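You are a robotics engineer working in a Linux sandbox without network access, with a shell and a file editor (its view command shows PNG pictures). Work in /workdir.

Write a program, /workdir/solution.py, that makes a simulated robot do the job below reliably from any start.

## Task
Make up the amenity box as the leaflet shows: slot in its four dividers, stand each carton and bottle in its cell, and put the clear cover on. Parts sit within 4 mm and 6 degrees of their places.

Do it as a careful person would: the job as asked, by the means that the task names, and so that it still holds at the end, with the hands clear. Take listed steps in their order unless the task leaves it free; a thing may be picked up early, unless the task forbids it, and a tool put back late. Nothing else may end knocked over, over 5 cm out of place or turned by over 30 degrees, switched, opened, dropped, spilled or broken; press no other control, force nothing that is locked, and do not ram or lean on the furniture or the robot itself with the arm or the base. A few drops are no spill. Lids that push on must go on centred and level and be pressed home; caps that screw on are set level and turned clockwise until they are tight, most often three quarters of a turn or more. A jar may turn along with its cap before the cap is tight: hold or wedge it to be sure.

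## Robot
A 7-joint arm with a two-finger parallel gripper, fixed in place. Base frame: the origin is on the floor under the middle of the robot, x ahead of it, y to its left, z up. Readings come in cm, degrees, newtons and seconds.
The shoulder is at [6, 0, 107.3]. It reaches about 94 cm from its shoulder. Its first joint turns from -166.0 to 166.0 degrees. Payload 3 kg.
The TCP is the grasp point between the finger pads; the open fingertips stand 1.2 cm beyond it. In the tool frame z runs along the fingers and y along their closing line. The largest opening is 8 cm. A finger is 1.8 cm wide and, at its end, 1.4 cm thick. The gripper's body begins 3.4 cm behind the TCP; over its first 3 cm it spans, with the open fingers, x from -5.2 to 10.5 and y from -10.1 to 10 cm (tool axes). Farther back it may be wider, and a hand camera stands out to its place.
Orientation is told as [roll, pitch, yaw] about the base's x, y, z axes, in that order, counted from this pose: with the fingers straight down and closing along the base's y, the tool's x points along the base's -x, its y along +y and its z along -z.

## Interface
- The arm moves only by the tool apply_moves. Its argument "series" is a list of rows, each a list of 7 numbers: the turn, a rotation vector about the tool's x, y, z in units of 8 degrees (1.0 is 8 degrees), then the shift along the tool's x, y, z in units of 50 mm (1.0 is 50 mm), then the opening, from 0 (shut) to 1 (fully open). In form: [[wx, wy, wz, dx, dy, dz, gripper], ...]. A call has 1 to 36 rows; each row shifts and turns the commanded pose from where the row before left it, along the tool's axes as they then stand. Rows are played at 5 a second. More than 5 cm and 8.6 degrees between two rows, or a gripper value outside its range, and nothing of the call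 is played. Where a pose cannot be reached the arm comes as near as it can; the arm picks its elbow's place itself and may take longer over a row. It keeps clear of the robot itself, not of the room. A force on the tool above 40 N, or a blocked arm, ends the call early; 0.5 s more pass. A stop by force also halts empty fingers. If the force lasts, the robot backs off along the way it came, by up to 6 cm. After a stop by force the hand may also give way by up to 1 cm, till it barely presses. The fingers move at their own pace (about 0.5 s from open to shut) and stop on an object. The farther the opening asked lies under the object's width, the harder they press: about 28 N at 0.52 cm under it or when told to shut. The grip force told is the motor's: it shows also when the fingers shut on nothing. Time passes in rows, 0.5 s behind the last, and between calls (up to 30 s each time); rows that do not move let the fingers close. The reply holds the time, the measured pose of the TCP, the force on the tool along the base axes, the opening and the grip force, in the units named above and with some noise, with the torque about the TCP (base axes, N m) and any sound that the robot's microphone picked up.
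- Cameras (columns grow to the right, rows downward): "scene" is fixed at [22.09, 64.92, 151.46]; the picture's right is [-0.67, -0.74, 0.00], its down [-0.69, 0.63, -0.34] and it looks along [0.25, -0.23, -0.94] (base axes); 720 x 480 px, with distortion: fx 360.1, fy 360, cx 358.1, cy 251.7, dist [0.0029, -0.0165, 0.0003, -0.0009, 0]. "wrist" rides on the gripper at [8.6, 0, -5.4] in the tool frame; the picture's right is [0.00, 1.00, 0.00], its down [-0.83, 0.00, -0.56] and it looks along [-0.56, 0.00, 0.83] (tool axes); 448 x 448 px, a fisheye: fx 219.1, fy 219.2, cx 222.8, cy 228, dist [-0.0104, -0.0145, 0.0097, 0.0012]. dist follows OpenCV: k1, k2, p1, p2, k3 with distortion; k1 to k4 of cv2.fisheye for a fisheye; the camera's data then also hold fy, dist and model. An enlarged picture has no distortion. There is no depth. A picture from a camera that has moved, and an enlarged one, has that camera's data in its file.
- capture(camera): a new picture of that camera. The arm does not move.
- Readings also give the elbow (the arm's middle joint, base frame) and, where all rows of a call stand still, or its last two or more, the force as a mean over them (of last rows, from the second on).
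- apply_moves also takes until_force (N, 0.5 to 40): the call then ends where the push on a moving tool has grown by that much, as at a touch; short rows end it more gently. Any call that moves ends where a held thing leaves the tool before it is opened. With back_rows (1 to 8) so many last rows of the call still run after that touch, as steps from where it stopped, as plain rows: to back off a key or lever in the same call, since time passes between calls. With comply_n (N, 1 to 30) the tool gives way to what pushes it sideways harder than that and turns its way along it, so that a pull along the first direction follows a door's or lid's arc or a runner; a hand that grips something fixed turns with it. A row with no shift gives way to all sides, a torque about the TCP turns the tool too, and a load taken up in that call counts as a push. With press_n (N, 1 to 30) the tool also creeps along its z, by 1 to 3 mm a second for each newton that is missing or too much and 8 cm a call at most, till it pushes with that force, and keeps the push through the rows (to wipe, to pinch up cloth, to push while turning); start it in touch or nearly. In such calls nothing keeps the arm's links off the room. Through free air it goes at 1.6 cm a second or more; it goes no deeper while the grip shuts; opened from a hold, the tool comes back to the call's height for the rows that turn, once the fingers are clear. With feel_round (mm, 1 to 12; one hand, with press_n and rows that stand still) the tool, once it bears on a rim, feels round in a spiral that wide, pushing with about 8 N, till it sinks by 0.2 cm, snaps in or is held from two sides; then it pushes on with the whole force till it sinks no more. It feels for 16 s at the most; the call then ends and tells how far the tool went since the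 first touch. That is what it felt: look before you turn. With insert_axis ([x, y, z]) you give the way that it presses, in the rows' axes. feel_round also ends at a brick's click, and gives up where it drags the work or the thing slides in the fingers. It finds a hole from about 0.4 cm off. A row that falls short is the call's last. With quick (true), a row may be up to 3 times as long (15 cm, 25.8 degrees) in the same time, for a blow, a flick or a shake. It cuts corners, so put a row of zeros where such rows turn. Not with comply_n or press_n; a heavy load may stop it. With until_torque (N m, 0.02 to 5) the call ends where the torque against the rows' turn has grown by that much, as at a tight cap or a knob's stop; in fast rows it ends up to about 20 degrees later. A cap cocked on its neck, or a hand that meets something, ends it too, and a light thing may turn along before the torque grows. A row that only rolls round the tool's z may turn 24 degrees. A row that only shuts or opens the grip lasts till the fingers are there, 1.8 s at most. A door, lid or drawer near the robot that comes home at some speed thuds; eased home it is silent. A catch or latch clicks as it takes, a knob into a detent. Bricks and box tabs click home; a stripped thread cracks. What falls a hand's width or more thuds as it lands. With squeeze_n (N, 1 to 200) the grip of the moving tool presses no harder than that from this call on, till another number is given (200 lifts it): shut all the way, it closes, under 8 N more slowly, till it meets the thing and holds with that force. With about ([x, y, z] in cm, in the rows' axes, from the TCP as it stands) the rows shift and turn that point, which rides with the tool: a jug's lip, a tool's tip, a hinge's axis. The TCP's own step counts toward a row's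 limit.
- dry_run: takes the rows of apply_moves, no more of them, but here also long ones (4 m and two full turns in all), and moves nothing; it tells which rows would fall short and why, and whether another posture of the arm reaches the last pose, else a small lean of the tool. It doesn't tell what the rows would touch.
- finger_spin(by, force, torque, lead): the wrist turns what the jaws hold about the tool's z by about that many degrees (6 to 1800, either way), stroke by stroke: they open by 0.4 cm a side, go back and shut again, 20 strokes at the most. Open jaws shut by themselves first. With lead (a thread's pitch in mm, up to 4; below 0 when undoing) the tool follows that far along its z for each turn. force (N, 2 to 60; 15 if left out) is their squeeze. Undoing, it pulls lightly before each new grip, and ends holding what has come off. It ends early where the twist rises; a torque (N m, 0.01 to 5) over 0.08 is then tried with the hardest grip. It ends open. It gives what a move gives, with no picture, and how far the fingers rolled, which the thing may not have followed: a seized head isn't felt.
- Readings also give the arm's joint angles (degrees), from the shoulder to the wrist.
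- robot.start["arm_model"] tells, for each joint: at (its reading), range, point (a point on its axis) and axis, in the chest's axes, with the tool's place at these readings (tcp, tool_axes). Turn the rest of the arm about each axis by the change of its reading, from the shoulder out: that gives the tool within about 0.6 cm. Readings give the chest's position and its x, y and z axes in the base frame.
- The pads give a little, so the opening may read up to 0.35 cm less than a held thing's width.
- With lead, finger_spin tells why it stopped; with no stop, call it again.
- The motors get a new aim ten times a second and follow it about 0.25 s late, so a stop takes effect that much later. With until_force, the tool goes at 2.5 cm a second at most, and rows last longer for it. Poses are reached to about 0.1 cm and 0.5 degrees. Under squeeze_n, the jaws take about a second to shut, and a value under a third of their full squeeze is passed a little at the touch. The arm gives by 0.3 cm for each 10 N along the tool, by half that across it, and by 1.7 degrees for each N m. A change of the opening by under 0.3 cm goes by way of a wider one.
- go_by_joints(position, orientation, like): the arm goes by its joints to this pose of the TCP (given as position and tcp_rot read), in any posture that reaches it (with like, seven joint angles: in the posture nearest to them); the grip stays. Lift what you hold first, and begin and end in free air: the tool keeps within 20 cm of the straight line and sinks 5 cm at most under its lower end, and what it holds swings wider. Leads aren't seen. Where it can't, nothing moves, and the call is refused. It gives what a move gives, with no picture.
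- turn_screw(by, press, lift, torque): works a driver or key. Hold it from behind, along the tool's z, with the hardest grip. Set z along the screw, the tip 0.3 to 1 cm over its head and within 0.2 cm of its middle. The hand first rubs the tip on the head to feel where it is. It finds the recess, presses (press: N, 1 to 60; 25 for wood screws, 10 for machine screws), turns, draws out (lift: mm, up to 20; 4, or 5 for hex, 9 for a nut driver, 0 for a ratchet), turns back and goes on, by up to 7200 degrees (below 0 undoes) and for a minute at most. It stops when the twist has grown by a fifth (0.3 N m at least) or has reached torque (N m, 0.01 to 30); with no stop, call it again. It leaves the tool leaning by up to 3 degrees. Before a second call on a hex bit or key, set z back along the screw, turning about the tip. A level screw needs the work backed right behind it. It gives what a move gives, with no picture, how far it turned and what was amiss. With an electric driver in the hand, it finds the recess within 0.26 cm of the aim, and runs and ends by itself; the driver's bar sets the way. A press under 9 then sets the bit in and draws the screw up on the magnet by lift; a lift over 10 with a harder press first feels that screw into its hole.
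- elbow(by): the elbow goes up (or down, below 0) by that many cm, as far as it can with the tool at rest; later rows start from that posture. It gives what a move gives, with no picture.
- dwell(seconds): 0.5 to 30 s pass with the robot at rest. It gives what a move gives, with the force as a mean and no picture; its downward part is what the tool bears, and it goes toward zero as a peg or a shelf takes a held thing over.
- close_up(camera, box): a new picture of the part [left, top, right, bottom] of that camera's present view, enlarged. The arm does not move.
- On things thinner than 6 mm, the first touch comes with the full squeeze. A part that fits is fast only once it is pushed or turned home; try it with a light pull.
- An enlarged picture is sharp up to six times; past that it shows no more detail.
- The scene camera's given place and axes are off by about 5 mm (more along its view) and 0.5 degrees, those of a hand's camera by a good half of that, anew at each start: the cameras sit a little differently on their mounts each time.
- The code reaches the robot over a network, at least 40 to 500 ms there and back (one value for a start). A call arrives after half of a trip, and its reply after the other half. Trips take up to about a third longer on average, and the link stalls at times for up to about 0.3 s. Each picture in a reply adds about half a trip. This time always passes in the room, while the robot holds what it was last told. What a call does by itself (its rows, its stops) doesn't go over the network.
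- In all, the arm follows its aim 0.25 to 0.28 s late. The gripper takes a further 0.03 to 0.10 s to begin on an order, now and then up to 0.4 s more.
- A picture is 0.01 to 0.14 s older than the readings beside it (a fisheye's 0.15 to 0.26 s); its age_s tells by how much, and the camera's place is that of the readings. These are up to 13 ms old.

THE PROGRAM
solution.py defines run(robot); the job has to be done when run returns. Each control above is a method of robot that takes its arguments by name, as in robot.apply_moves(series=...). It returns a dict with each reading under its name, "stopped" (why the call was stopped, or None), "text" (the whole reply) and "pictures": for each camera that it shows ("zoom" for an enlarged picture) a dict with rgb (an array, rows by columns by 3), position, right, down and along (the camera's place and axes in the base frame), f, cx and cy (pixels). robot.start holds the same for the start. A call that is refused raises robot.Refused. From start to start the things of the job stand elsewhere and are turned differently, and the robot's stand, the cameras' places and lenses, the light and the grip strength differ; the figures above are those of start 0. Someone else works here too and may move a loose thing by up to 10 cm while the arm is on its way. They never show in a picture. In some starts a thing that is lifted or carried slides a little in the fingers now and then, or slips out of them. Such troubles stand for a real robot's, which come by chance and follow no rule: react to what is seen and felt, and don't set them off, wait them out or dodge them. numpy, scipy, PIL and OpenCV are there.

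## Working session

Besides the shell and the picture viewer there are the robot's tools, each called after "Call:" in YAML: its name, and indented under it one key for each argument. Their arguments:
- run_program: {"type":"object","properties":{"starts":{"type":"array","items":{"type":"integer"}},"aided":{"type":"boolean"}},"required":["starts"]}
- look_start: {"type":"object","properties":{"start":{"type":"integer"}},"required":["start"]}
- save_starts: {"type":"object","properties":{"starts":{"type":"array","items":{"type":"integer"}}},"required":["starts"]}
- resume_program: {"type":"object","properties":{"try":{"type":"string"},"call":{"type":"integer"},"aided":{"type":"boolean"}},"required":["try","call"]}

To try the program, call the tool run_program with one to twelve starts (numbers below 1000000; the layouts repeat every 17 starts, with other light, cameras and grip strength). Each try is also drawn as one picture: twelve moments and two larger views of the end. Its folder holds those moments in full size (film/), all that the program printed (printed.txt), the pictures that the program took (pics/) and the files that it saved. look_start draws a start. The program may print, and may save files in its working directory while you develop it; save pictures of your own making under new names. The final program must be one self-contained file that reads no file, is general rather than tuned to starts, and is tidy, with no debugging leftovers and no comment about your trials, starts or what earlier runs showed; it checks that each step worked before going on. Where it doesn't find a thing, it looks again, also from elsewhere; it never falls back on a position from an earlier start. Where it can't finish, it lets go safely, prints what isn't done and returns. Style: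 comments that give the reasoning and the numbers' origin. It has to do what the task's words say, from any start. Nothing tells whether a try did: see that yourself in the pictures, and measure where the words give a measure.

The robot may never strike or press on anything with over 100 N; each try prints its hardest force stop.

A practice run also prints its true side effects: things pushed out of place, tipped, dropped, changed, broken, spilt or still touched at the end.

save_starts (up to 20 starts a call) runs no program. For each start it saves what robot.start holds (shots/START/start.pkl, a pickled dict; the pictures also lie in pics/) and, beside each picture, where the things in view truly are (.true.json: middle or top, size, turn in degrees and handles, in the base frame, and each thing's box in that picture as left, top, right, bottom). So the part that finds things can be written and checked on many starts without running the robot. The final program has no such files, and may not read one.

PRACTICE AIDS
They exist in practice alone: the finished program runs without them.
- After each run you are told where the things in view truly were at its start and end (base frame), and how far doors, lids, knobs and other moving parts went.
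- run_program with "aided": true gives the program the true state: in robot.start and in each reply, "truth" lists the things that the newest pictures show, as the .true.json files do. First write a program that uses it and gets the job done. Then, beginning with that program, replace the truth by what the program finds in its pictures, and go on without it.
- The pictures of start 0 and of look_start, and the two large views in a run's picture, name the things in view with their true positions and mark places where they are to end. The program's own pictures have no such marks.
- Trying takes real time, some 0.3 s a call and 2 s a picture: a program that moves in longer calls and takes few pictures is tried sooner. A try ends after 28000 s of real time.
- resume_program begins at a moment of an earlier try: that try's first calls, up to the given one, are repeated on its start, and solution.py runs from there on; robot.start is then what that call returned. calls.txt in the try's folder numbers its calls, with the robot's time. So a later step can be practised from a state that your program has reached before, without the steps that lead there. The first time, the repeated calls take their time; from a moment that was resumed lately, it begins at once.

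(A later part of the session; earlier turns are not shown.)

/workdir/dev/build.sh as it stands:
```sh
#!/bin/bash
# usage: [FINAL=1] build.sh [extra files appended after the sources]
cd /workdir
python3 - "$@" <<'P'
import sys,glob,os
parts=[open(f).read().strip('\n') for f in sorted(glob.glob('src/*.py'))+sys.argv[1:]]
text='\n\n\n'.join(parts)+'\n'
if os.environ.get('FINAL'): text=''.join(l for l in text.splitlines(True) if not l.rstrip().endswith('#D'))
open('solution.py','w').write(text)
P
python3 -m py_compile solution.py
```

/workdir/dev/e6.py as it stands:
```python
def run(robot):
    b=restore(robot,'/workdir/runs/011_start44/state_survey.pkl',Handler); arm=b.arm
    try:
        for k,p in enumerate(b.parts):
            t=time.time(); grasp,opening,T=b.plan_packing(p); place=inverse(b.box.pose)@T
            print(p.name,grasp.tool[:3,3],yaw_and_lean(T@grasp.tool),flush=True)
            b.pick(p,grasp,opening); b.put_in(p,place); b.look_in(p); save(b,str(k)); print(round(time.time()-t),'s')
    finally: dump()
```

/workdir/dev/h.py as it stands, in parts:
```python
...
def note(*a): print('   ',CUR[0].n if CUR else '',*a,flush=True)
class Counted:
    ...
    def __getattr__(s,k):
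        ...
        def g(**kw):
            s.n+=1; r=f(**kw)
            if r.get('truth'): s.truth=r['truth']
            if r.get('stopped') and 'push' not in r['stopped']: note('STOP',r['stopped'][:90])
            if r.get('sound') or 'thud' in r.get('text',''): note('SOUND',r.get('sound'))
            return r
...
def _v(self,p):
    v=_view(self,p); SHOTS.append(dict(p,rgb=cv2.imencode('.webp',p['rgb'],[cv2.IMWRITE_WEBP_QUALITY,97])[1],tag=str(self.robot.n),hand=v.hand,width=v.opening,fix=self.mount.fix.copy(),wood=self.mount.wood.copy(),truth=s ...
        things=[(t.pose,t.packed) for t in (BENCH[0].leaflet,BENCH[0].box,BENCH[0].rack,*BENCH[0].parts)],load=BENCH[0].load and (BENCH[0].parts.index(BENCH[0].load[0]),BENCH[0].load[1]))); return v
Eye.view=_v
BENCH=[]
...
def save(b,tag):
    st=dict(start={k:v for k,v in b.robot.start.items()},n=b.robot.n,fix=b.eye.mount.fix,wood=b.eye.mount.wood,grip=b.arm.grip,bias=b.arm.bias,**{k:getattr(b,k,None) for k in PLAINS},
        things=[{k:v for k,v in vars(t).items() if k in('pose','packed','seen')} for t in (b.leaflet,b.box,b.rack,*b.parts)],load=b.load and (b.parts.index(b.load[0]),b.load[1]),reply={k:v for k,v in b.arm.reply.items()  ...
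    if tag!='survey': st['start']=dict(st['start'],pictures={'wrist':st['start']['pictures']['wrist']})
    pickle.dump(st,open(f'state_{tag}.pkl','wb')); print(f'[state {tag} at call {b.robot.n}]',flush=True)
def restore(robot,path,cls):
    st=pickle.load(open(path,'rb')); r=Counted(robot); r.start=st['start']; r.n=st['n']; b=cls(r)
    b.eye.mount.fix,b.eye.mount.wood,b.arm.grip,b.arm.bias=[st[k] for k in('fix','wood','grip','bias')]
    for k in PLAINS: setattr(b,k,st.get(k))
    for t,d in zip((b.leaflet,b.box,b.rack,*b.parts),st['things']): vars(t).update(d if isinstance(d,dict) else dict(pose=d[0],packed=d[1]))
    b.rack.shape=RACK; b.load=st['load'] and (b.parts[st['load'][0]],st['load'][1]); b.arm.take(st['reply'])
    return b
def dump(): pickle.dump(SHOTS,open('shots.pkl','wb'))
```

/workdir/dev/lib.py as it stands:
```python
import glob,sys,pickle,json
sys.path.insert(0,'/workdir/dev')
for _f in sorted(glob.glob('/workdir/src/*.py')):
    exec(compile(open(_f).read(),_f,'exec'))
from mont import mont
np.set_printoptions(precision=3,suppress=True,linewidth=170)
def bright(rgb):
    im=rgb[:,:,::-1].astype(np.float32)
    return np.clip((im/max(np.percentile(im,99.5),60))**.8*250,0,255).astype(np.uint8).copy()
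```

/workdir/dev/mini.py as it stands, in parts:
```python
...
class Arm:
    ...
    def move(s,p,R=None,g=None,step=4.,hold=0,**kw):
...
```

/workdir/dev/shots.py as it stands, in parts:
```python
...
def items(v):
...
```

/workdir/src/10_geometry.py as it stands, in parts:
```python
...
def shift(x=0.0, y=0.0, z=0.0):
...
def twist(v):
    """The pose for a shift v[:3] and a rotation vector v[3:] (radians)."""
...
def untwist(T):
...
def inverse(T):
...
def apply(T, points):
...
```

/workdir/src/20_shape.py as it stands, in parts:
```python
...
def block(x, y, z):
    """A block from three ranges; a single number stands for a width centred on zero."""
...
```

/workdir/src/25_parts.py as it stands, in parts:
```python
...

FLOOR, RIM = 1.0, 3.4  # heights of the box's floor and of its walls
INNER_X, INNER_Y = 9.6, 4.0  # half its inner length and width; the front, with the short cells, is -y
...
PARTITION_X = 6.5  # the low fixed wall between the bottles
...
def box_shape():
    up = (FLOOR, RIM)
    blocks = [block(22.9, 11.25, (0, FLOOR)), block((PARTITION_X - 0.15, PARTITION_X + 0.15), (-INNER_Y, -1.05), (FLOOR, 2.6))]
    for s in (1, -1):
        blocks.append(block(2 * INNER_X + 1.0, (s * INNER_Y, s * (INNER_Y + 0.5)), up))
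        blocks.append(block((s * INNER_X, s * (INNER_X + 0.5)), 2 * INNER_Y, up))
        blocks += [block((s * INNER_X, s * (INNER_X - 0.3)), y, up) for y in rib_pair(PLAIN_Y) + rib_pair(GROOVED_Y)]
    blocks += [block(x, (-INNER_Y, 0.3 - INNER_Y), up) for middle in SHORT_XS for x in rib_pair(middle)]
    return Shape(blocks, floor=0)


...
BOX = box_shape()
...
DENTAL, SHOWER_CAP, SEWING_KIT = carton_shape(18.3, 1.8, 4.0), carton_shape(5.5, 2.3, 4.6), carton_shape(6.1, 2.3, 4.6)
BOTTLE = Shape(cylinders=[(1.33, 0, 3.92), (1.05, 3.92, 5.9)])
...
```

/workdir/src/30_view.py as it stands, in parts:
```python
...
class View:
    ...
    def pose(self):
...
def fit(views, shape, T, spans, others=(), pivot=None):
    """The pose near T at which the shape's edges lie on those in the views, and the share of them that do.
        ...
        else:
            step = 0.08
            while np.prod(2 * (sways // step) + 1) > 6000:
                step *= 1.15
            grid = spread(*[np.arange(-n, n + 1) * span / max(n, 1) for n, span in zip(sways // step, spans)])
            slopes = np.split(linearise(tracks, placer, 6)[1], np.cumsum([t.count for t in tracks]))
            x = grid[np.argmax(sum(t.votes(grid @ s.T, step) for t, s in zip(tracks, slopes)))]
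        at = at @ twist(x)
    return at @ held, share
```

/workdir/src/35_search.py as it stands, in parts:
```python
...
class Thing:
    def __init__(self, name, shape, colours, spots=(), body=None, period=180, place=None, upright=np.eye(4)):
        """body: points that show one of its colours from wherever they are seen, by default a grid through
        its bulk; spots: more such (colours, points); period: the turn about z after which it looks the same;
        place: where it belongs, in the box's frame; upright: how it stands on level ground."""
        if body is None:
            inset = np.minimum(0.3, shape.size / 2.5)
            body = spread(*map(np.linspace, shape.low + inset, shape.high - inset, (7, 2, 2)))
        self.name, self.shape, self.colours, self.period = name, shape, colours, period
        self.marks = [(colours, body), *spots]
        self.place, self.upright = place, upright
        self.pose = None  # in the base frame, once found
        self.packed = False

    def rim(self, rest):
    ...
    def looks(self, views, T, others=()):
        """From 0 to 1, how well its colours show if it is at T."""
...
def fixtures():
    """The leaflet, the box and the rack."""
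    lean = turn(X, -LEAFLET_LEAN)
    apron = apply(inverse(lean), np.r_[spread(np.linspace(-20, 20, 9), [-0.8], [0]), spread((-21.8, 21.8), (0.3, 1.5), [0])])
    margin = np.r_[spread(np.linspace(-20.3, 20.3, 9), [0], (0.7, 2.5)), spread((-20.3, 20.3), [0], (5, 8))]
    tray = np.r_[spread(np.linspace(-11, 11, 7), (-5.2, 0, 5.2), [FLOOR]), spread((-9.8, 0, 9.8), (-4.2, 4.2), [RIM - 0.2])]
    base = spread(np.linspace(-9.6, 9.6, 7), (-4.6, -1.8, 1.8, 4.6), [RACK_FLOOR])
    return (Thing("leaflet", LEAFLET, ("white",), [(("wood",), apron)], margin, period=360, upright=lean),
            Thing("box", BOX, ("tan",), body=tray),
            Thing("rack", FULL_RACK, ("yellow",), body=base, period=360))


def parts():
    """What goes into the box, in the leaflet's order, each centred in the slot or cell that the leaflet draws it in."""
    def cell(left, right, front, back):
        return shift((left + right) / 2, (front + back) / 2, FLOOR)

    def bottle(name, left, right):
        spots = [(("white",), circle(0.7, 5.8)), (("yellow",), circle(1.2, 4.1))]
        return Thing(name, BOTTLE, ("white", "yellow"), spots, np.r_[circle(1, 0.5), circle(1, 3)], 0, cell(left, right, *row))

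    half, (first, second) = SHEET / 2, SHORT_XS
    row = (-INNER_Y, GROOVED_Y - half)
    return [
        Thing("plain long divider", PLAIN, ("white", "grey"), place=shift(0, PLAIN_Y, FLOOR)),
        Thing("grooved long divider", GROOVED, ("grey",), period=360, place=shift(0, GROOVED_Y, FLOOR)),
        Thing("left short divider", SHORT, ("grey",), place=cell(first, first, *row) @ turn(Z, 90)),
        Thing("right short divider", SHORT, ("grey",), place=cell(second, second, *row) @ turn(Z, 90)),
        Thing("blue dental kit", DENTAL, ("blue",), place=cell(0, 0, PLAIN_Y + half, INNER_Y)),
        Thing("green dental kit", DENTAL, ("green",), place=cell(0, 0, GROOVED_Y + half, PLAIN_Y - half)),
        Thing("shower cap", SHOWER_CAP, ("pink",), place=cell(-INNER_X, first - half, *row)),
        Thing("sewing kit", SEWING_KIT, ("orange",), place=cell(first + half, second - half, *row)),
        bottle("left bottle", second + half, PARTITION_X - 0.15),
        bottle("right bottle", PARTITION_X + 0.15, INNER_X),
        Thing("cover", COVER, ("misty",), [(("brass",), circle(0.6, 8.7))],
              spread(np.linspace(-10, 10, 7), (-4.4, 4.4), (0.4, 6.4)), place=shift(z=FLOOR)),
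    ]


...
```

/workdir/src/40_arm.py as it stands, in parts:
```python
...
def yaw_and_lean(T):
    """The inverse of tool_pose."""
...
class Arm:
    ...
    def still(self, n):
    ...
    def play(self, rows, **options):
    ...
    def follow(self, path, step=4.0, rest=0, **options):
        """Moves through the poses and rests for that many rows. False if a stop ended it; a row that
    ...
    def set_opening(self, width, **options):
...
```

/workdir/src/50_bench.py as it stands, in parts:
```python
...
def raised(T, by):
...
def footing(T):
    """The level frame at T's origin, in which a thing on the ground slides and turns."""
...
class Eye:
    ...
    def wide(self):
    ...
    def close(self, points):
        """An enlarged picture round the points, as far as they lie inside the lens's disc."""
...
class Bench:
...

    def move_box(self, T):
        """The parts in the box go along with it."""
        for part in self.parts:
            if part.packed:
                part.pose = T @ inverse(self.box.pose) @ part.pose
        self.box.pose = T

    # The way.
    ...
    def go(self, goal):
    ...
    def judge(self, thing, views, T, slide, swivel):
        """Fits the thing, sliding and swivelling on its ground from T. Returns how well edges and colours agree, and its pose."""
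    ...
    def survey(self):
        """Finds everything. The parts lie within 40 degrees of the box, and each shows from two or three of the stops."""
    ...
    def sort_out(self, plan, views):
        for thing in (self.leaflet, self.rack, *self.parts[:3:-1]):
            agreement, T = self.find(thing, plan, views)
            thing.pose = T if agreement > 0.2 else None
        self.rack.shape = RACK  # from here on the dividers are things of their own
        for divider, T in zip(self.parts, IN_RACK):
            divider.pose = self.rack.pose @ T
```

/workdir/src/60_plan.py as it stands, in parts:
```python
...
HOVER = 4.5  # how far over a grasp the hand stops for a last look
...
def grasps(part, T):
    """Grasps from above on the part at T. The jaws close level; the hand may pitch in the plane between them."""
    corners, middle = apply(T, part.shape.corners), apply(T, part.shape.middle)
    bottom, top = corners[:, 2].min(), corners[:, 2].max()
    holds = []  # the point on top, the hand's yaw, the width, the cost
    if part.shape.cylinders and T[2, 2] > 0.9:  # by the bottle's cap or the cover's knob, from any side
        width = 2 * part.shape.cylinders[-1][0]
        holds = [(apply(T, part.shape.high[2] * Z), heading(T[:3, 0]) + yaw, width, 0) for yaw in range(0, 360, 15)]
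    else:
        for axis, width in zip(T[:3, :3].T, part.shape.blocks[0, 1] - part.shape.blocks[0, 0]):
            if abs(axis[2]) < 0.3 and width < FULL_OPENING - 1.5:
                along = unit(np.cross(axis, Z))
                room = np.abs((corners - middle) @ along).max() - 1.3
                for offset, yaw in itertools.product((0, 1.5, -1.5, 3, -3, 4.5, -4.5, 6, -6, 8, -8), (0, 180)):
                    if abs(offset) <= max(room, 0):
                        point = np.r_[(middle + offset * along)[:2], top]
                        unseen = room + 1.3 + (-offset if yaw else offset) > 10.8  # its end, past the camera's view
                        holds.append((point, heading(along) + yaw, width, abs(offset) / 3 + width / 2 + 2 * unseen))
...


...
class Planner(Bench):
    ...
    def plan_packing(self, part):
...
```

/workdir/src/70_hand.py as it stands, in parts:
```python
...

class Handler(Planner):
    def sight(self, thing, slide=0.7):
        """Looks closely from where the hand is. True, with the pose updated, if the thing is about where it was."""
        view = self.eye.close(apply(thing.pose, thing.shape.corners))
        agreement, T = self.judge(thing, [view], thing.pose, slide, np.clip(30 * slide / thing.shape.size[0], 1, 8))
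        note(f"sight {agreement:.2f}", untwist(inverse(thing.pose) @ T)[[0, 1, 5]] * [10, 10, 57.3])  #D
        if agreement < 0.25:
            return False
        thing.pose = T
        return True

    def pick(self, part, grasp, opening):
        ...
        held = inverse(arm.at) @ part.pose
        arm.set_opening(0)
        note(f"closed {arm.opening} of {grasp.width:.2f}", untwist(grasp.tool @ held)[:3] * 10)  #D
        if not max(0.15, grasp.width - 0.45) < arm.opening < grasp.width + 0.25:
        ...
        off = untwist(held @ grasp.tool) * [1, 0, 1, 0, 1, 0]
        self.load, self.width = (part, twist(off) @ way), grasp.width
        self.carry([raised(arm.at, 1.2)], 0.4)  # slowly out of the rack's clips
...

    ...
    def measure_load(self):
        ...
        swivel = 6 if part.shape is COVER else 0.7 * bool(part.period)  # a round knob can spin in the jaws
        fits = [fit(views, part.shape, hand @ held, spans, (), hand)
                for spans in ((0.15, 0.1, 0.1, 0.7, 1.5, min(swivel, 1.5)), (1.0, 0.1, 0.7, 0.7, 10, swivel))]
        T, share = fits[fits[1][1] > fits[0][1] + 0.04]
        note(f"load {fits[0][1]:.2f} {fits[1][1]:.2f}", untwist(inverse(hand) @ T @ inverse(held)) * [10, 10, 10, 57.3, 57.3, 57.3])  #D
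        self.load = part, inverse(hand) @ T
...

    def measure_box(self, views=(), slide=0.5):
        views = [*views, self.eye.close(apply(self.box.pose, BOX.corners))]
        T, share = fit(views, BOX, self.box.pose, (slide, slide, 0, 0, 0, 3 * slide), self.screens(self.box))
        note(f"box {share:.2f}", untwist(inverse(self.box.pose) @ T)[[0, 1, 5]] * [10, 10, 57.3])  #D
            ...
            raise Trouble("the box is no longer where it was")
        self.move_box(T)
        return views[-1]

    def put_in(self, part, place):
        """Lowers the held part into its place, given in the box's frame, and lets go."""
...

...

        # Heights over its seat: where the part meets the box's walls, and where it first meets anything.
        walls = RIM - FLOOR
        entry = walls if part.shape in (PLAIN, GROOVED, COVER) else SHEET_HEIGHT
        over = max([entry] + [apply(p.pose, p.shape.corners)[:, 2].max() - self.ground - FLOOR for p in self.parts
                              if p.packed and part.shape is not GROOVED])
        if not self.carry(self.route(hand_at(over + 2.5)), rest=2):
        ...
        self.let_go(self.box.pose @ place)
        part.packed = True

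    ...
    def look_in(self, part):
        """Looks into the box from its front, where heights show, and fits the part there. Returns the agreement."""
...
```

View /workdir/dev/a.png

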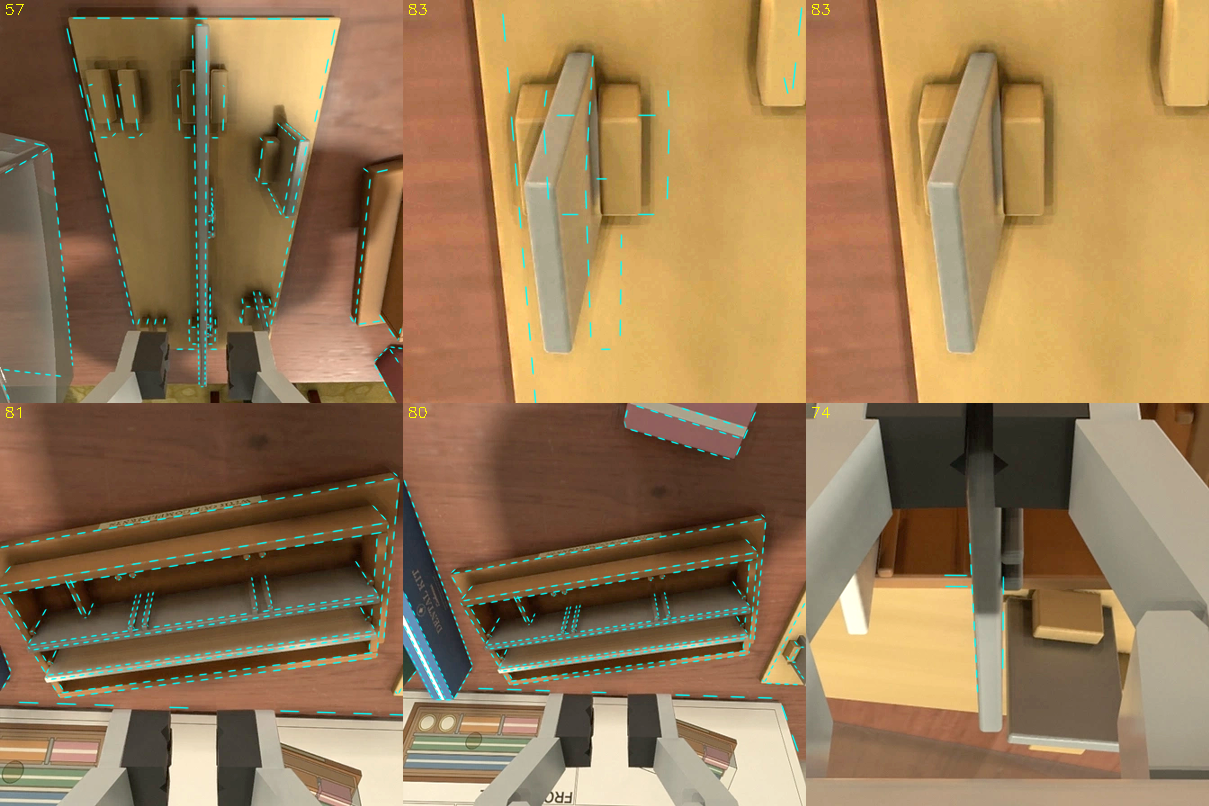

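```bash
cd /workdir; python3 - <<'E'
def sub(f,*pairs):
    s=open(f).read()
    for a,b in zip(pairs[::2],pairs[1::2]):
        assert a in s,(f,a); s=s.replace(a,b)
    open(f,'w').write(s)
open('dev/ed.py','w').write('''def sub(f,*pairs):
    f='/workdir/'+f; s=open(f).read()
    for a,b in zip(pairs[::2],pairs[1::2]):
        assert a in s,(f,a); s=s.replace(a,b)
    open(f,'w').write(s)
''')
sub('src/25_parts.py',"FLOOR, RIM = 1.0, 3.4  # heights of the box's floor and of its walls","BASE, FLOOR, RIM = 1.0, 1.2, 3.4  # heights of the box's base plate, of the floor inside and of its walls",
"    up = (FLOOR, RIM)\n    blocks = [block(22.9, 11.25, (0, FLOOR)), block((PARTITION_X - 0.15, PARTITION_X + 0.15), (-INNER_Y, -1.05), (FLOOR, 2.6))]",
"    up = (BASE, RIM)\n    blocks = [block(22.9, 11.25, (0, BASE)), block(2 * INNER_X, 2 * INNER_Y, (BASE, FLOOR)),\n              block((PARTITION_X - 0.15, PARTITION_X + 0.15), (-INNER_Y, -1.05), (BASE, 2.6))]")
sub('src/35_search.py',"(-5.2, 0, 5.2), [FLOOR])","(-5.2, 0, 5.2), [BASE])","place=shift(z=FLOOR)","place=shift(z=BASE)",
"        self.packed = False\n","        self.holder = None  # the rack or the box, if it stands in one\n")
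sub('src/50_bench.py','''    def move_box(self, T):
        """The parts in the box go along with it."""
        for part in self.parts:
            if part.packed:
                part.pose = T @ inverse(self.box.pose) @ part.pose
        self.box.pose = T
''','''    def move(self, thing, T):
        """Notes the thing's new pose; the parts that stand in it go along."""
        for part in self.parts:
            if part.holder is thing:
                part.pose = T @ inverse(thing.pose) @ part.pose
        thing.pose = T
''',"            divider.pose = self.rack.pose @ T","            divider.pose, divider.holder = self.rack.pose @ T, self.rack")
sub('src/60_plan.py',"corners, middle = apply(T, part.shape.corners), apply(T, part.shape.middle)","corners, middle = apply(T, part.shape.corners), apply(T, part.shape.middle * Z)")
sub('src/70_hand.py','''        view = self.eye.close(apply(thing.pose, thing.shape.corners))
        agreement, T = self.judge(thing, [view], thing.pose, slide, np.clip(30 * slide / thing.shape.size[0], 1, 8))
        note(f"sight {agreement:.2f}", untwist(inverse(thing.pose) @ T)[[0, 1, 5]] * [10, 10, 57.3])  #D
        if agreement < 0.25:
            return False
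        thing.pose = T
        return True
''','''        if thing.holder and not self.sight(thing.holder):
            return False
        view, screens = self.eye.close(apply(thing.pose, thing.shape.corners)), self.screens(thing)
        swivel = np.clip(30 * slide / thing.shape.size[0], 1, 8) * bool(thing.period)
        spans = (slide, 0.15, 0, 6, 0, swivel / 2) if thing.holder else (slide, slide, 0, 0, 0, swivel)  # it can lean in a clip
        T, share = fit([view], thing.shape, thing.pose, spans, screens, footing(thing.pose))
        note(f"sight {thing.name[:7]} {share:.2f} {thing.looks([view], T, screens):.2f}", untwist(inverse(thing.pose) @ T) * [10, 10, 10, 57.3, 57.3, 57.3])  #D
        # The colours count for less here: seen this steeply, a part's side mirrors its surroundings.
        if share < 0.5 or thing.looks([view], T, screens) < 0.12:
            return False
        self.move(thing, T)
        return True
''',"self.move_box(T)","self.move(self.box, T)","if p.packed and part","if p.holder is self.box and part","        part.packed = True","        part.holder = self.box",
"        self.load, self.width = (part, twist(off) @ way), grasp.width","        self.load, self.width, part.holder = (part, twist(off) @ way), grasp.width, None",
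"        walls = RIM - FLOOR\n","        walls = RIM - place[2, 3]\n","- self.ground - FLOOR for p","- self.ground - place[2, 3] for p")
sub('dev/h.py',"[(t.pose,t.packed) for t in (BENCH","[(t.pose,t.holder and t.holder.name) for t in (BENCH",
"things=[{k:v for k,v in vars(t).items() if k in('pose','packed','seen')} for t","things=[dict(pose=t.pose,holder=t.holder and t.holder.name,last=getattr(t,'last',None)) for t",
"vars(t).update(d if isinstance(d,dict) else dict(pose=d[0],packed=d[1]))","vars(t).update(d if isinstance(d,dict) else dict(pose=d[0],holder='rack' if t in b.parts[:4] else None)); t.holder=t.holder and getattr(b,t.holder)")
E
dev/build.sh dev/h.py dev/e6.py
```

```text
(no output)
```

Call:
resume_program:
  try: "runs/011_start44"
  call: 29

```text
start 44: the program crashed; ended at 394 s after 201 calls; force stops 0; side effects: shower cap is still touched; picture: runs/017_start44/film.png
truly, at the start (base frame, cm): amenity box middle [57.3, 53.5, 81.7], turned -33.0 degrees; plain long divider middle [39.7, 69.8, 82.2], turned 43.0 degrees; grooved long divider middle [42.2, 67.2, 82.2], turned 43.0 degrees; short divider middle [40.8, 61.3, 82.2], turned 43.0 degrees; short divider middle [48.1, 68.1, 82.2], turned 43.0 degrees; dental kit carton middle [66.8, 42.1, 82.0], turned 45.0 degrees; dental kit carton middle [70.7, 38.0, 82.0], turned 49.0 degrees; shower cap carton middle [45.3, 46.2, 82.3], turned -57.0 degrees; sewing kit carton middle [73.5, 24.3, 82.3], turned 23.0 degrees; lotion bottle middle [80.4, 21.9, 82.9], turned 45.0 degrees; lotion bottle middle [76.8, 34.9, 82.9], turned -22.0 degrees; clear cover middle [29.5, 75.2, 84.4], turned -149.0 degrees
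truly, at the end (base frame, cm): amenity box middle [57.1, 53.2, 81.7], turned -33.0 degrees; plain long divider middle [58.1, 54.6, 82.8], turned -33.0 degrees; grooved long divider middle [56.6, 52.4, 82.8], turned -33.0 degrees; short divider middle [52.7, 53.1, 82.8], turned 57.0 degrees; short divider middle [58.3, 49.4, 82.8], turned -123.0 degrees; dental kit carton middle [58.7, 55.7, 83.2], turned 147.0 degrees; dental kit carton middle [57.5, 53.6, 83.2], turned 146.0 degrees; shower cap carton middle [50.7, 54.2, 88.1], turned -33.0 degrees; sewing kit carton middle [73.5, 24.3, 82.3], turned 23.0 degrees; lotion bottle middle [80.4, 21.9, 82.9], turned 45.0 degrees; lotion bottle middle [76.8, 34.9, 82.9], turned -22.0 degrees; clear cover middle [29.5, 75.2, 84.4], turned -149.0 degrees; divider rack middle [42.2, 67.1, 80.8], turned -47.0 degrees; leaflet middle [72.8, 64.6, 94.3], turned -46.0 degrees; top amenity cupboard drawer middle [74.5, 32.1, 63.0], slid to 0.0 (shut 0.0, open 30.8)
truly, parts that move: top amenity cupboard drawer slides from 0 (shut) to 308 (open) mm: 0 at the start, 0 to 0 on the way, 0 at the end; left amenity cupboard door turns from 0 (shut) to 108 (open) degrees: 0 at the start, 0 to 0 on the way, 0 at the end; middle amenity cupboard drawer slides from 0 (shut) to 308 (open) mm: 0 at the start, 0 to 0 on the way, 0 at the end
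 -2.5  4.4 -0.3 -0.6]
[state 5 at call 183]
40 s
shower cap [-0.   0.   4.3] (146.88358602830536, array([0., 0., 0.]))
    185 sight shower  0.85 0.89 [ 0.3  0.2 -0.   0.   0.   0.6]
    188 closed 1.98 of 2.30 [-0.3 -1.8 -0.3]
    192 load 0.56 0.75 [-7.3 -0.   7.9  0.5  5.1 -0.1]
    193 box 0.68 [-2.5 -0.2 -0. ]
    196 load 0.73 0.72 [ 0.3  0.  -0.3  0.2 -0.2 -0. ]
    197 box 0.78 [ 2.7 -0.1 -0. ]
    199 STOP stopped in row 15: the force on the tool changed by as much as was asked; the commanded po
    199 stop [1.3 0.1 0.8] [0.01, -0.05, 0.01]
    200 STOP stopped in row 4: the force on the tool changed by as much as was asked; the commanded pos
    200 stop [0.6 0.7 0.6] [0.0, -0.03, -0.02]
    201 load 0.73 0.73 [-0.1  0.   0.2  0.  -0.  -0. ]
    201 slide 0.45 high 1.19 1.20 [0.6 0.7 0.6]
    204 load 0.75 0.75 [ 0.2 -0.  -0.1  0.1 -0.1 -0. ]
    205 box 0.81 [-0.3  0.  -0. ]
    207 STOP stopped in row 16: the force on the tool changed by as much as was asked; the commanded po
    207 stop [-0.1 -0.7  1.6] [-0.01, -0.04, 0.02]
    208 STOP stopped in row 5: the force on the tool changed by as much as was asked; the commanded pos
    208 stop [-0.9  0.7  0.8] [-0.01, -0.05, -0.01]
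    209 load 0.77 0.77 [-0.3  0.   0.6 -0.1 -0.2  0.1]
    209 slide 0.45 high 1.13 1.13 [-0.9  0.7  0.8]
    212 load 0.70 0.77 [-3.  -0.1  2.4 -0.2  2.1  0.2]
    213 box 0.74 [-2.5 -0.2  0. ]
    216 load 0.71 0.80 [-0.8 -0.1  0.3 -0.6 -3.2  0. ]
    216 slide 0.30 high 1.30 1.62 [ 0.1 -0.8  0.2]
    219 load 0.82 0.83 [ 0.2 -0.  -0.5  0.  -0.  -0.1]
    220 box 0.69 [0.1 0.4 0. ]
    223 load 0.00 0.00 [-0.  0.  0.  0. -0. -0.]
    223 slide 0.15 high 2.10 2.10 [-0.4  0.2  0.8]
    226 load 0.00 0.00 [-0.  0.  0. -0.  0. -0.]
    227 box 0.63 [ 0.1 -0.4 -0. ]
    230 load 0.00 0.00 [-0.  0.  0.  0. -0.  0.]
    230 slide 0.15 high 2.15 2.19 [-0.8  0.5 -1. ]
Traceback (most recent call last):
  File "solution.py", line 1299, in run
    b.pick(p,grasp,opening); b.put_in(p,place); b.look_in(p); save(b,str(k)); print(round(time.time()-t),'s')
                             ~~~~~~~~^^^^^^^^^
  File "solution.py", line 1228, in put_in
    raise Trouble(f"the {part.name} does not go into its place")
<run_path>.Trouble: the shower cap does not go into its place
```

```bash
cd /workdir/dev; sed -n '/left short/,/shower cap/p' ../runs/017_start44/printed.txt | grep -v STOP | cut -c1-90; python3 shots.py 017 4 .75 182 185 192 193 196 197 201 216
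```

```text
left short divider [ 0.  -0.   2.9] (57.25519115498004, array([0., 0., 0.]))
    85 sight rack 0.77 0.91 [-0.1  0.3  0.   0.  -0.  -0. ]
    86 sight left sh 0.86 0.63 [ 0.3  0.   0.   4.9 -0.  -0.1]
    89 closed 0.32 of 0.40 [ 0.1 -0.4 -1.2]
    93 load 0.86 0.85 [-0.4  0.4 -0.1 -0.1 -0.2  0.1]
    94 box 0.75 [-0.1 -0.  -0.1]
    97 load 0.87 0.77 [-0.   0.1 -0.1 -0.1  0.1 -0.1]
    98 box 0.72 [ 0.3  0.1 -0.1]
    100 stop [0.2 0.9 1.3] [0.02, 0.01, 0.02]
    102 load 0.84 0.87 [-0.4  0.  -0.2 -0.1 -0.1 -0.1]
    102 slide 0.00 high -0.08 -0.07 [-0.4  1.2  0.5]
    103 end [-0.  0. -0.] [1.1 0.  1. ]
    107 box 0.75 [-0.4 -0.6  0.4]
    108 look_in 0.80 0.67 [-0.2  0.5  0.7  0.1 -2.3 -0. ]
[state 2 at call 108]
37 s
right short divider [ 0.  -0.   2.9] (-122.53142511845269, array([  0., -10.,   0.]))
    110 sight rack 0.70 0.90 [ 0.3 -0.1  0.   0.   0.  -0.1]
    111 sight right s 0.88 0.81 [ 1.2  0.   0.  -0.4  0.  -0.3]
    114 closed 0.33 of 0.40 [-1.9  1.   2.2]
    118 load 0.85 0.86 [ 0.   0.5  0.  -0.1  0.   0. ]
    119 box 0.73 [ 0.1 -0.1 -0. ]
    122 load 0.85 0.87 [ 0.1  0.   0.  -0.   0.1 -0. ]
    123 box 0.65 [ 0.4 -0.  -0.2]
    126 load 0.45 0.50 [ 2.9  0.1 -0.5  0.1  5.3  0. ]
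    126 slide 0.75 high -0.20 0.09 [-1.  -0.7  0.7]
    127 end [-0.1 -0.1  0.7] [ 0.8  3.3 -0.3]
    131 box 0.76 [-0.  -2.1 -0.4]
    132 look_in 0.86 0.51 [ 0.1  0.  -0.5  0.  -0.5  0.1]
[state 3 at call 132]
50 s
blue dental kit [ 0.  -0.   4.1] (146.86629729773395, array([0., 0., 0.]))
    134 sight blue de 0.73 0.95 [ 0.1 -0.4  0.  -0.  -0.   0. ]
    137 closed 1.72 of 1.80 [-0.5  0.5  0.2]
    142 load 0.57 0.58 [ 0.7  0.6  0.1  0.  -0.2  0.1]
    143 box 0.75 [-0.3 -0.7 -0. ]
    147 load 0.58 0.56 [0.  0.1 0.  0.1 0.1 0. ]
    148 box 0.72 [-0.3  0.1 -0.1]
    152 load 0.57 0.52 [ 0.1 -0.1  0.3 -0.  -0.2 -0.1]
    152 slide 0.60 high -0.10 0.04 [-0.9  0.3 -0.5]
    153 end [-0.1  0.1  0.6] [-0.1 -0.1 -0.9]
    157 box 0.76 [0.9 0.3 0.1]
    158 look_in 0.83 0.95 [ 0.6  0.3  0.8 -0.1 -0.1  0.2]
[state 4 at call 158]
41 s
green dental kit [-0.   0.   3.7] (146.89911136872334, array([0., 0., 0.]))
    160 sight green d 0.75 0.92 [ 0.1 -0.6  0.  -0.  -0.   0.1]
    163 closed 1.59 of 1.80 [-1.6  0.7  0.2]
    168 load 0.59 0.53 [ 0.4 -0.1  2.  -0.  -1.6 -0.1]
    169 box 0.74 [-0.3 -0.5 -0.1]
    173 load 0.57 0.52 [ 0.   1.1  1.2 -0.1 -0.1 -0.8]
    174 box 0.73 [ 0.4 -0.4  0.1]
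    178 load 0.58 0.52 [-0.  -0.2  1.  -0.   0.   0. ]
    178 slide 1.50 high -0.09 -0.05 [ 0.9 -0.8 -0.9]
    182 box 0.75 [-0.2  1.  -0.1]
    183 look_in 0.79 0.96 [ 1.1 -0.1 -2.5  4.4 -0.3 -0.6]
[state 5 at call 183]
40 s
shower cap [-0.   0.   4.3] (146.88358602830536, array([0., 0., 0.]))
```

View /workdir/dev/a.png

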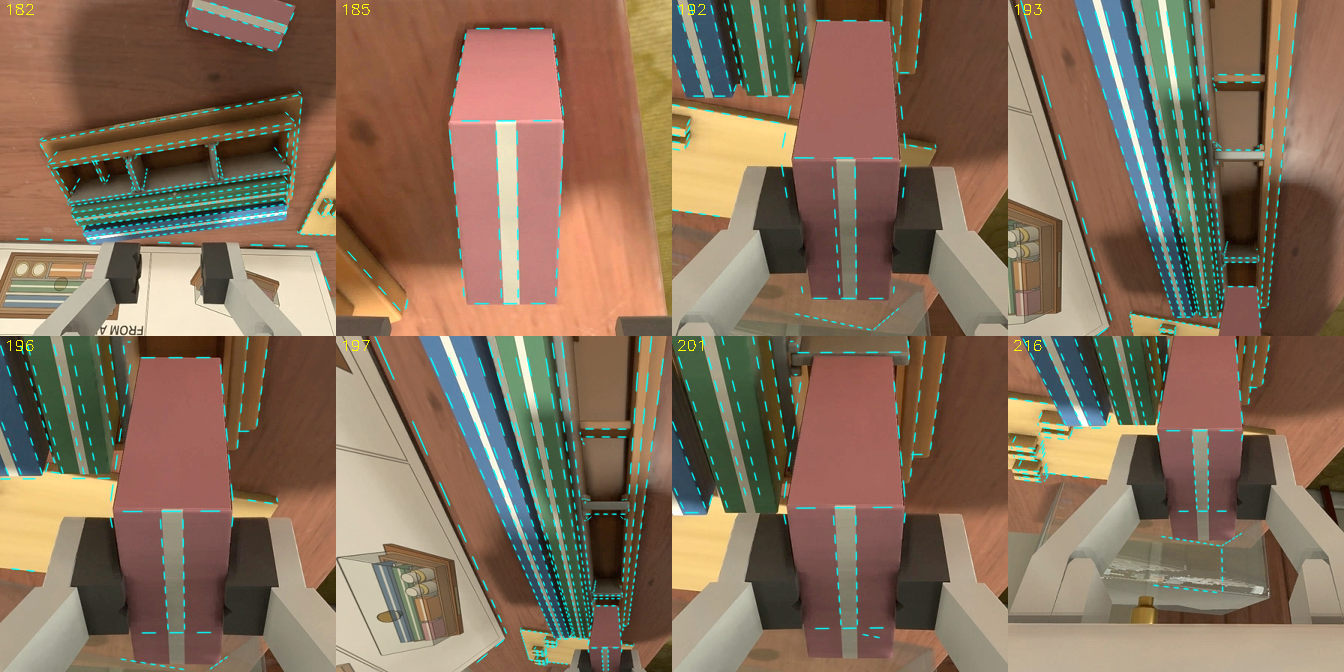

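```bash
cd /workdir; cat > dev/e7.py <<'E'
def run(robot):
    b=restore(robot,'/workdir/runs/017_start44/state_5.pkl',Handler); arm=b.arm
    try:
        for p in (b.parts[6],b.parts[8]):
            grasp,opening,T=b.plan_packing(p); arm.grip=opening/8
            b.go(raised(p.pose@grasp.tool,HOVER)); b.sight(p)
            print([ (t['name'][:9],t['tilt']) for t in b.robot.truth])
            arm.follow([p.pose@grasp.tool],step=.4,rest=1); b.sight(p,.2)
            for n in (3,5,8,12,18,200):
                arm.set_opening(0,squeeze_n=n); o=arm.opening; arm.play(arm.still(3)); print(n,o,arm.opening,arm.reply['gripper_force']); b.eye.close(apply(p.pose,p.shape.corners))
            arm.set_opening(opening); b.eye.close(apply(p.pose,p.shape.corners))
    finally: dump()
E
dev/build.sh dev/h.py dev/e7.py
```

```text
(no output)
```

Call:
resume_program:
  try: "runs/017_start44"
  call: 183
  aided: true

```text
start 44: the program crashed; ended at 300 s after 1 calls; force stops 0; side effects: none; picture: runs/018_start44/film.png
truly, at the start (base frame, cm): amenity box middle [57.3, 53.5, 81.7], turned -33.0 degrees; plain long divider middle [39.7, 69.8, 82.2], turned 43.0 degrees; grooved long divider middle [42.2, 67.2, 82.2], turned 43.0 degrees; short divider middle [40.8, 61.3, 82.2], turned 43.0 degrees; short divider middle [48.1, 68.1, 82.2], turned 43.0 degrees; dental kit carton middle [66.8, 42.1, 82.0], turned 45.0 degrees; dental kit carton middle [70.7, 38.0, 82.0], turned 49.0 degrees; shower cap carton middle [45.3, 46.2, 82.3], turned -57.0 degrees; sewing kit carton middle [73.5, 24.3, 82.3], turned 23.0 degrees; lotion bottle middle [80.4, 21.9, 82.9], turned 45.0 degrees; lotion bottle middle [76.8, 34.9, 82.9], turned -22.0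 degrees; clear cover middle [29.5, 75.2, 84.4], turned -149.0 degrees
truly, at the end (base frame, cm): amenity box middle [57.2, 53.4, 81.7], turned -33.0 degrees; plain long divider middle [58.2, 54.9, 82.8], turned -33.0 degrees; grooved long divider middle [56.8, 52.6, 82.8], turned -33.0 degrees; short divider middle [52.8, 53.3, 82.8], turned 57.0 degrees; short divider middle [44.7, 64.6, 82.1], turned 70.0 degrees; dental kit carton middle [66.8, 42.1, 82.0], turned 45.0 degrees; dental kit carton middle [70.7, 38.0, 82.0], turned 49.0 degrees; shower cap carton middle [45.3, 46.2, 82.3], turned -57.0 degrees; sewing kit carton middle [73.5, 24.3, 82.3], turned 23.0 degrees; lotion bottle middle [80.4, 21.9, 82.9], turned 45.0 degrees; lotion bottle middle [76.8, 34.9, 82.9], turned -22.0 degrees; clear cover middle [29.5, 75.2, 84.4], turned -149.0 degrees; divider rack middle [42.3, 67.1, 80.8], turned -47.0 degrees; leaflet middle [72.8, 64.6, 94.3], turned -46.0 degrees
truly, parts that move: top amenity cupboard drawer slides from 0 (shut) to 308 (open) mm: 0 at the start, 0 to 0 on the way, 0 at the end; left amenity cupboard door turns from 0 (shut) to 108 (open) degrees: 0 at the start, 0 to 0 on the way, 0 at the end
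Traceback (most recent call last):
  File "solution.py", line 1298, in run
    b.go(raised(p.pose@grasp.tool,HOVER)); b.sight(p)
    ~~~~^^^^^^^^^^^^^^^^^^^^^^^^^^^^^^^^^
  File "solution.py", line 899, in go
    if not self.arm.follow(self.route(goal), rest=2):
           ~~~~~~~~~~~~~~~^^^^^^^^^^^^^^^^^^^^^^^^^^
  File "solution.py", line 782, in follow
    raise Trouble(f"the arm ended {distance:.1f} cm and {degrees:.0f} degrees from its aim")
<run_path>.Trouble: the arm ended 24.5 cm and 171 degrees from its aim
```

```bash
cd /workdir; sed -i "s#017_start44/state_5#011_start44/state_survey#; s#b.parts\[6\],b.parts\[8\]#b.parts[6],b.parts[5],b.parts[8]#" dev/e7.py; sed -i "/t\['tilt'\]/d" dev/e7.py; dev/build.sh dev/h.py dev/e7.py
```

```text
(no output)
```

Call:
resume_program:
  try: "runs/011_start44"
  call: 29

```text
start 44: the program ran to its end; ended at 160 s after 72 calls; force stops 0; side effects: none; picture: runs/019_start44/film.png
truly, at the start (base frame, cm): amenity box middle [57.3, 53.5, 81.7], turned -33.0 degrees; plain long divider middle [39.7, 69.8, 82.2], turned 43.0 degrees; grooved long divider middle [42.2, 67.2, 82.2], turned 43.0 degrees; short divider middle [40.8, 61.3, 82.2], turned 43.0 degrees; short divider middle [48.1, 68.1, 82.2], turned 43.0 degrees; dental kit carton middle [66.8, 42.1, 82.0], turned 45.0 degrees; dental kit carton middle [70.7, 38.0, 82.0], turned 49.0 degrees; shower cap carton middle [45.3, 46.2, 82.3], turned -57.0 degrees; sewing kit carton middle [73.5, 24.3, 82.3], turned 23.0 degrees; lotion bottle middle [80.4, 21.9, 82.9], turned 45.0 degrees; lotion bottle middle [76.8, 34.9, 82.9], turned -22.0 degrees; clear cover middle [29.5, 75.2, 84.4], turned -149.0 degrees
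truly, at the end (base frame, cm): amenity box middle [57.3, 53.5, 81.7], turned -33.0 degrees; plain long divider middle [39.7, 69.8, 82.2], turned 43.0 degrees; grooved long divider middle [42.2, 67.2, 82.2], turned 43.0 degrees; short divider middle [40.8, 61.3, 82.2], turned 43.0 degrees; short divider middle [48.1, 68.1, 82.2], turned 43.0 degrees; dental kit carton middle [66.8, 42.1, 82.0], turned 45.0 degrees; dental kit carton middle [70.5, 38.2, 82.0], turned 49.0 degrees; shower cap carton middle [45.3, 46.1, 82.3], turned -57.0 degrees; sewing kit carton middle [73.5, 24.3, 82.3], turned 23.0 degrees; lotion bottle middle [80.4, 21.9, 82.9], turned 45.0 degrees; lotion bottle middle [76.6, 34.9, 82.9], turned -23.0 degrees; clear cover middle [29.5, 75.2, 84.4], turned -149.0 degrees; top amenity cupboard drawer middle [74.5, 32.1, 63.0], slid to 0.0 (shut 0.0, open 30.8); leaflet middle [72.8, 64.6, 94.3], turned -46.0 degrees
truly, parts that move: top amenity cupboard drawer slides from 0 (shut) to 308 (open) mm: 0 at the start, 0 to 0 on the way, 0 at the end; left amenity cupboard door turns from 0 (shut) to 108 (open) degrees: 0 at the start, 0 to 0 on the way, 0 at the end; middle amenity cupboard drawer slides from 0 (shut) to 308 (open) mm: 0 at the start, 0 to 0 on the way, 0 at the end
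    31 sight shower  0.85 0.90 [0.3 0.2 0.  0.  0.  0.6]
    33 sight shower  0.85 0.81 [ 0.2 -0.2  0.   0.  -0.  -0. ]
3 2.27 2.27 3.0
5 2.27 2.27 3.5
8 2.25 2.25 7.1
12 2.27 2.27 10.4
18 2.22 2.22 18.0
200 2.04 2.04 32.0
    55 sight green d 0.76 0.92 [-0.3 -0.6  0.  -0.   0.   0.1]
    57 sight green d 0.73 0.74 [-0.3 -0.   0.  -0.   0.  -0. ]
3 1.81 1.81 4.7
5 1.81 1.81 4.5
8 1.85 1.84 7.1
12 1.8 1.8 10.9
18 1.77 1.77 18.1
200 1.57 1.56 38.1
    79 sight left bo 0.77 0.44 [ 0.2 -0.4  0.   0.  -0.  -0. ]
    81 sight left bo 0.75 0.46 [-0.1  0.3 -0.   0.   0.  -0. ]
3 2.05 2.05 4.0
5 2.05 2.05 4.0
8 2.05 2.04 7.7
12 2.04 2.03 11.1
18 2.03 2.03 17.9
200 1.98 1.98 36.7
```

```bash
cd /workdir/dev; python3 shots.py 019 4 .7 -33 -39 -42 -48 -51 -53 -58 -76
```

```text
Traceback (most recent call last):
  File "/workdir/dev/shots.py", line 24, in <module>
    mont([draw(S[abs(int(a))],items(S[int(a)]) if int(a)>0 else [],float(sys.argv[3])) for a in sys.argv[4:]],int(sys.argv[2]),'/workdir/dev/a.png')
               ~^^^^^^^^^^^^^
KeyError: 58
```

```bash
cd /workdir/dev; python3 shots.py 019 6 .5 -33 -42 -45 -48 -51 -53 -57 -66 -69 -72 -75 -77
```

```text
(no output)
```

View /workdir/dev/a.png

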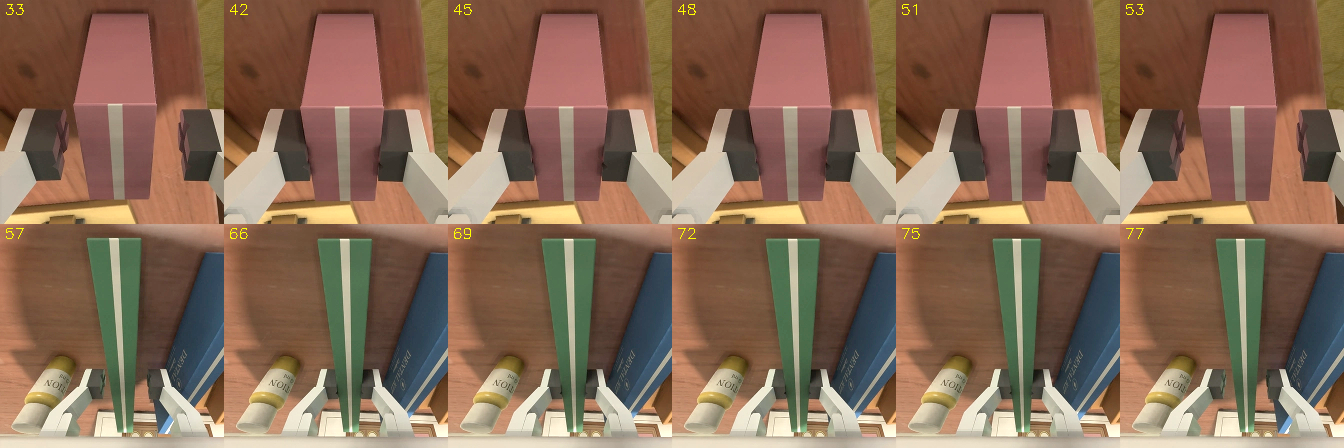

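```bash
cd /workdir; cd dev; python3 - <<'E'
from ed import sub
sub('src/30_view.py','''    return at @ held, share
''','''    return at @ held, share


def refit(views, shape, T, narrow, wide, others=(), pivot=None):
    """As fit, for a shape that has most likely stayed put: the wide search has to fit clearly better to be believed."""
    near, far = (fit(views, shape, T, spans, others, pivot) for spans in (narrow, wide))
    return far if far[1] > near[1] + 0.05 else near
''')
sub('src/70_hand.py','''        fits = [fit(views, part.shape, hand @ held, spans, (), hand)
                for spans in ((0.15, 0.1, 0.1, 0.7, 1.5, min(swivel, 1.5)), (1.0, 0.1, 0.7, 0.7, 10, swivel))]
        T, share = fits[fits[1][1] > fits[0][1] + 0.04]
        note(f"load {fits[0][1]:.2f} {fits[1][1]:.2f}",''','''        T, share = refit(views, part.shape, hand @ held, (0.15, 0.1, 0.1, 0.7, 1.5, min(swivel, 1.5)),
                         (1.0, 0.1, 0.7, 0.7, 10, swivel), self.screens(part), hand)
        note(f"load {share:.2f}",''',
'''    def measure_box(self, views=(), slide=0.5):''','''    def measure_box(self, views=()):''',
'''fit(views, BOX, self.box.pose, (slide, slide, 0, 0, 0, 3 * slide), self.screens(self.box))''','''refit(views, BOX, self.box.pose, (0.12, 0.12, 0, 0, 0, 0.6), (0.8, 0.8, 0, 0, 0, 3), self.screens(self.box))''',
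"        arm.set_opening(0)\n","        arm.set_opening(0, squeeze_n=SOFT_GRIP if part.shape in SOFT else FIRM_GRIP)\n        arm.play(arm.still(2))\n",
"class Handler(Planner):",'''# Cartons keep their shape up to 18 N and stay dented after 30; the bottles get the same care.
SOFT, SOFT_GRIP, FIRM_GRIP = (DENTAL, SHOWER_CAP, SEWING_KIT, BOTTLE), 12, 28


class Handler(Planner):''')
sub('dev/h.py',"if r.get('stopped') and 'push' not in r['stopped']","if r.get('stopped') and 'as much as was asked' not in r['stopped']")
E
cd ..; cat > dev/e6.py <<'E'
def run(robot):
    b=Handler(Counted(robot)); arm=b.arm
    try:
        b.survey(); save(b,'survey')
        for k,p in enumerate(b.parts):
            t=time.time(); plan=b.plan_packing(p)
            if not plan: print(p.name,'NO PLAN'); break
            grasp,opening,T=plan; place=inverse(b.box.pose)@T
            print(p.name,grasp.tool[:3,3],yaw_and_lean(T@grasp.tool)[1],flush=True)
            b.pick(p,grasp,opening); b.put_in(p,place); b.look_in(p)
    except Trouble as e:
        print('TROUBLE',e); b.eye.wide()
    finally: dump()
E
dev/build.sh dev/h.py dev/e6.py
```

```text
(no output)
```

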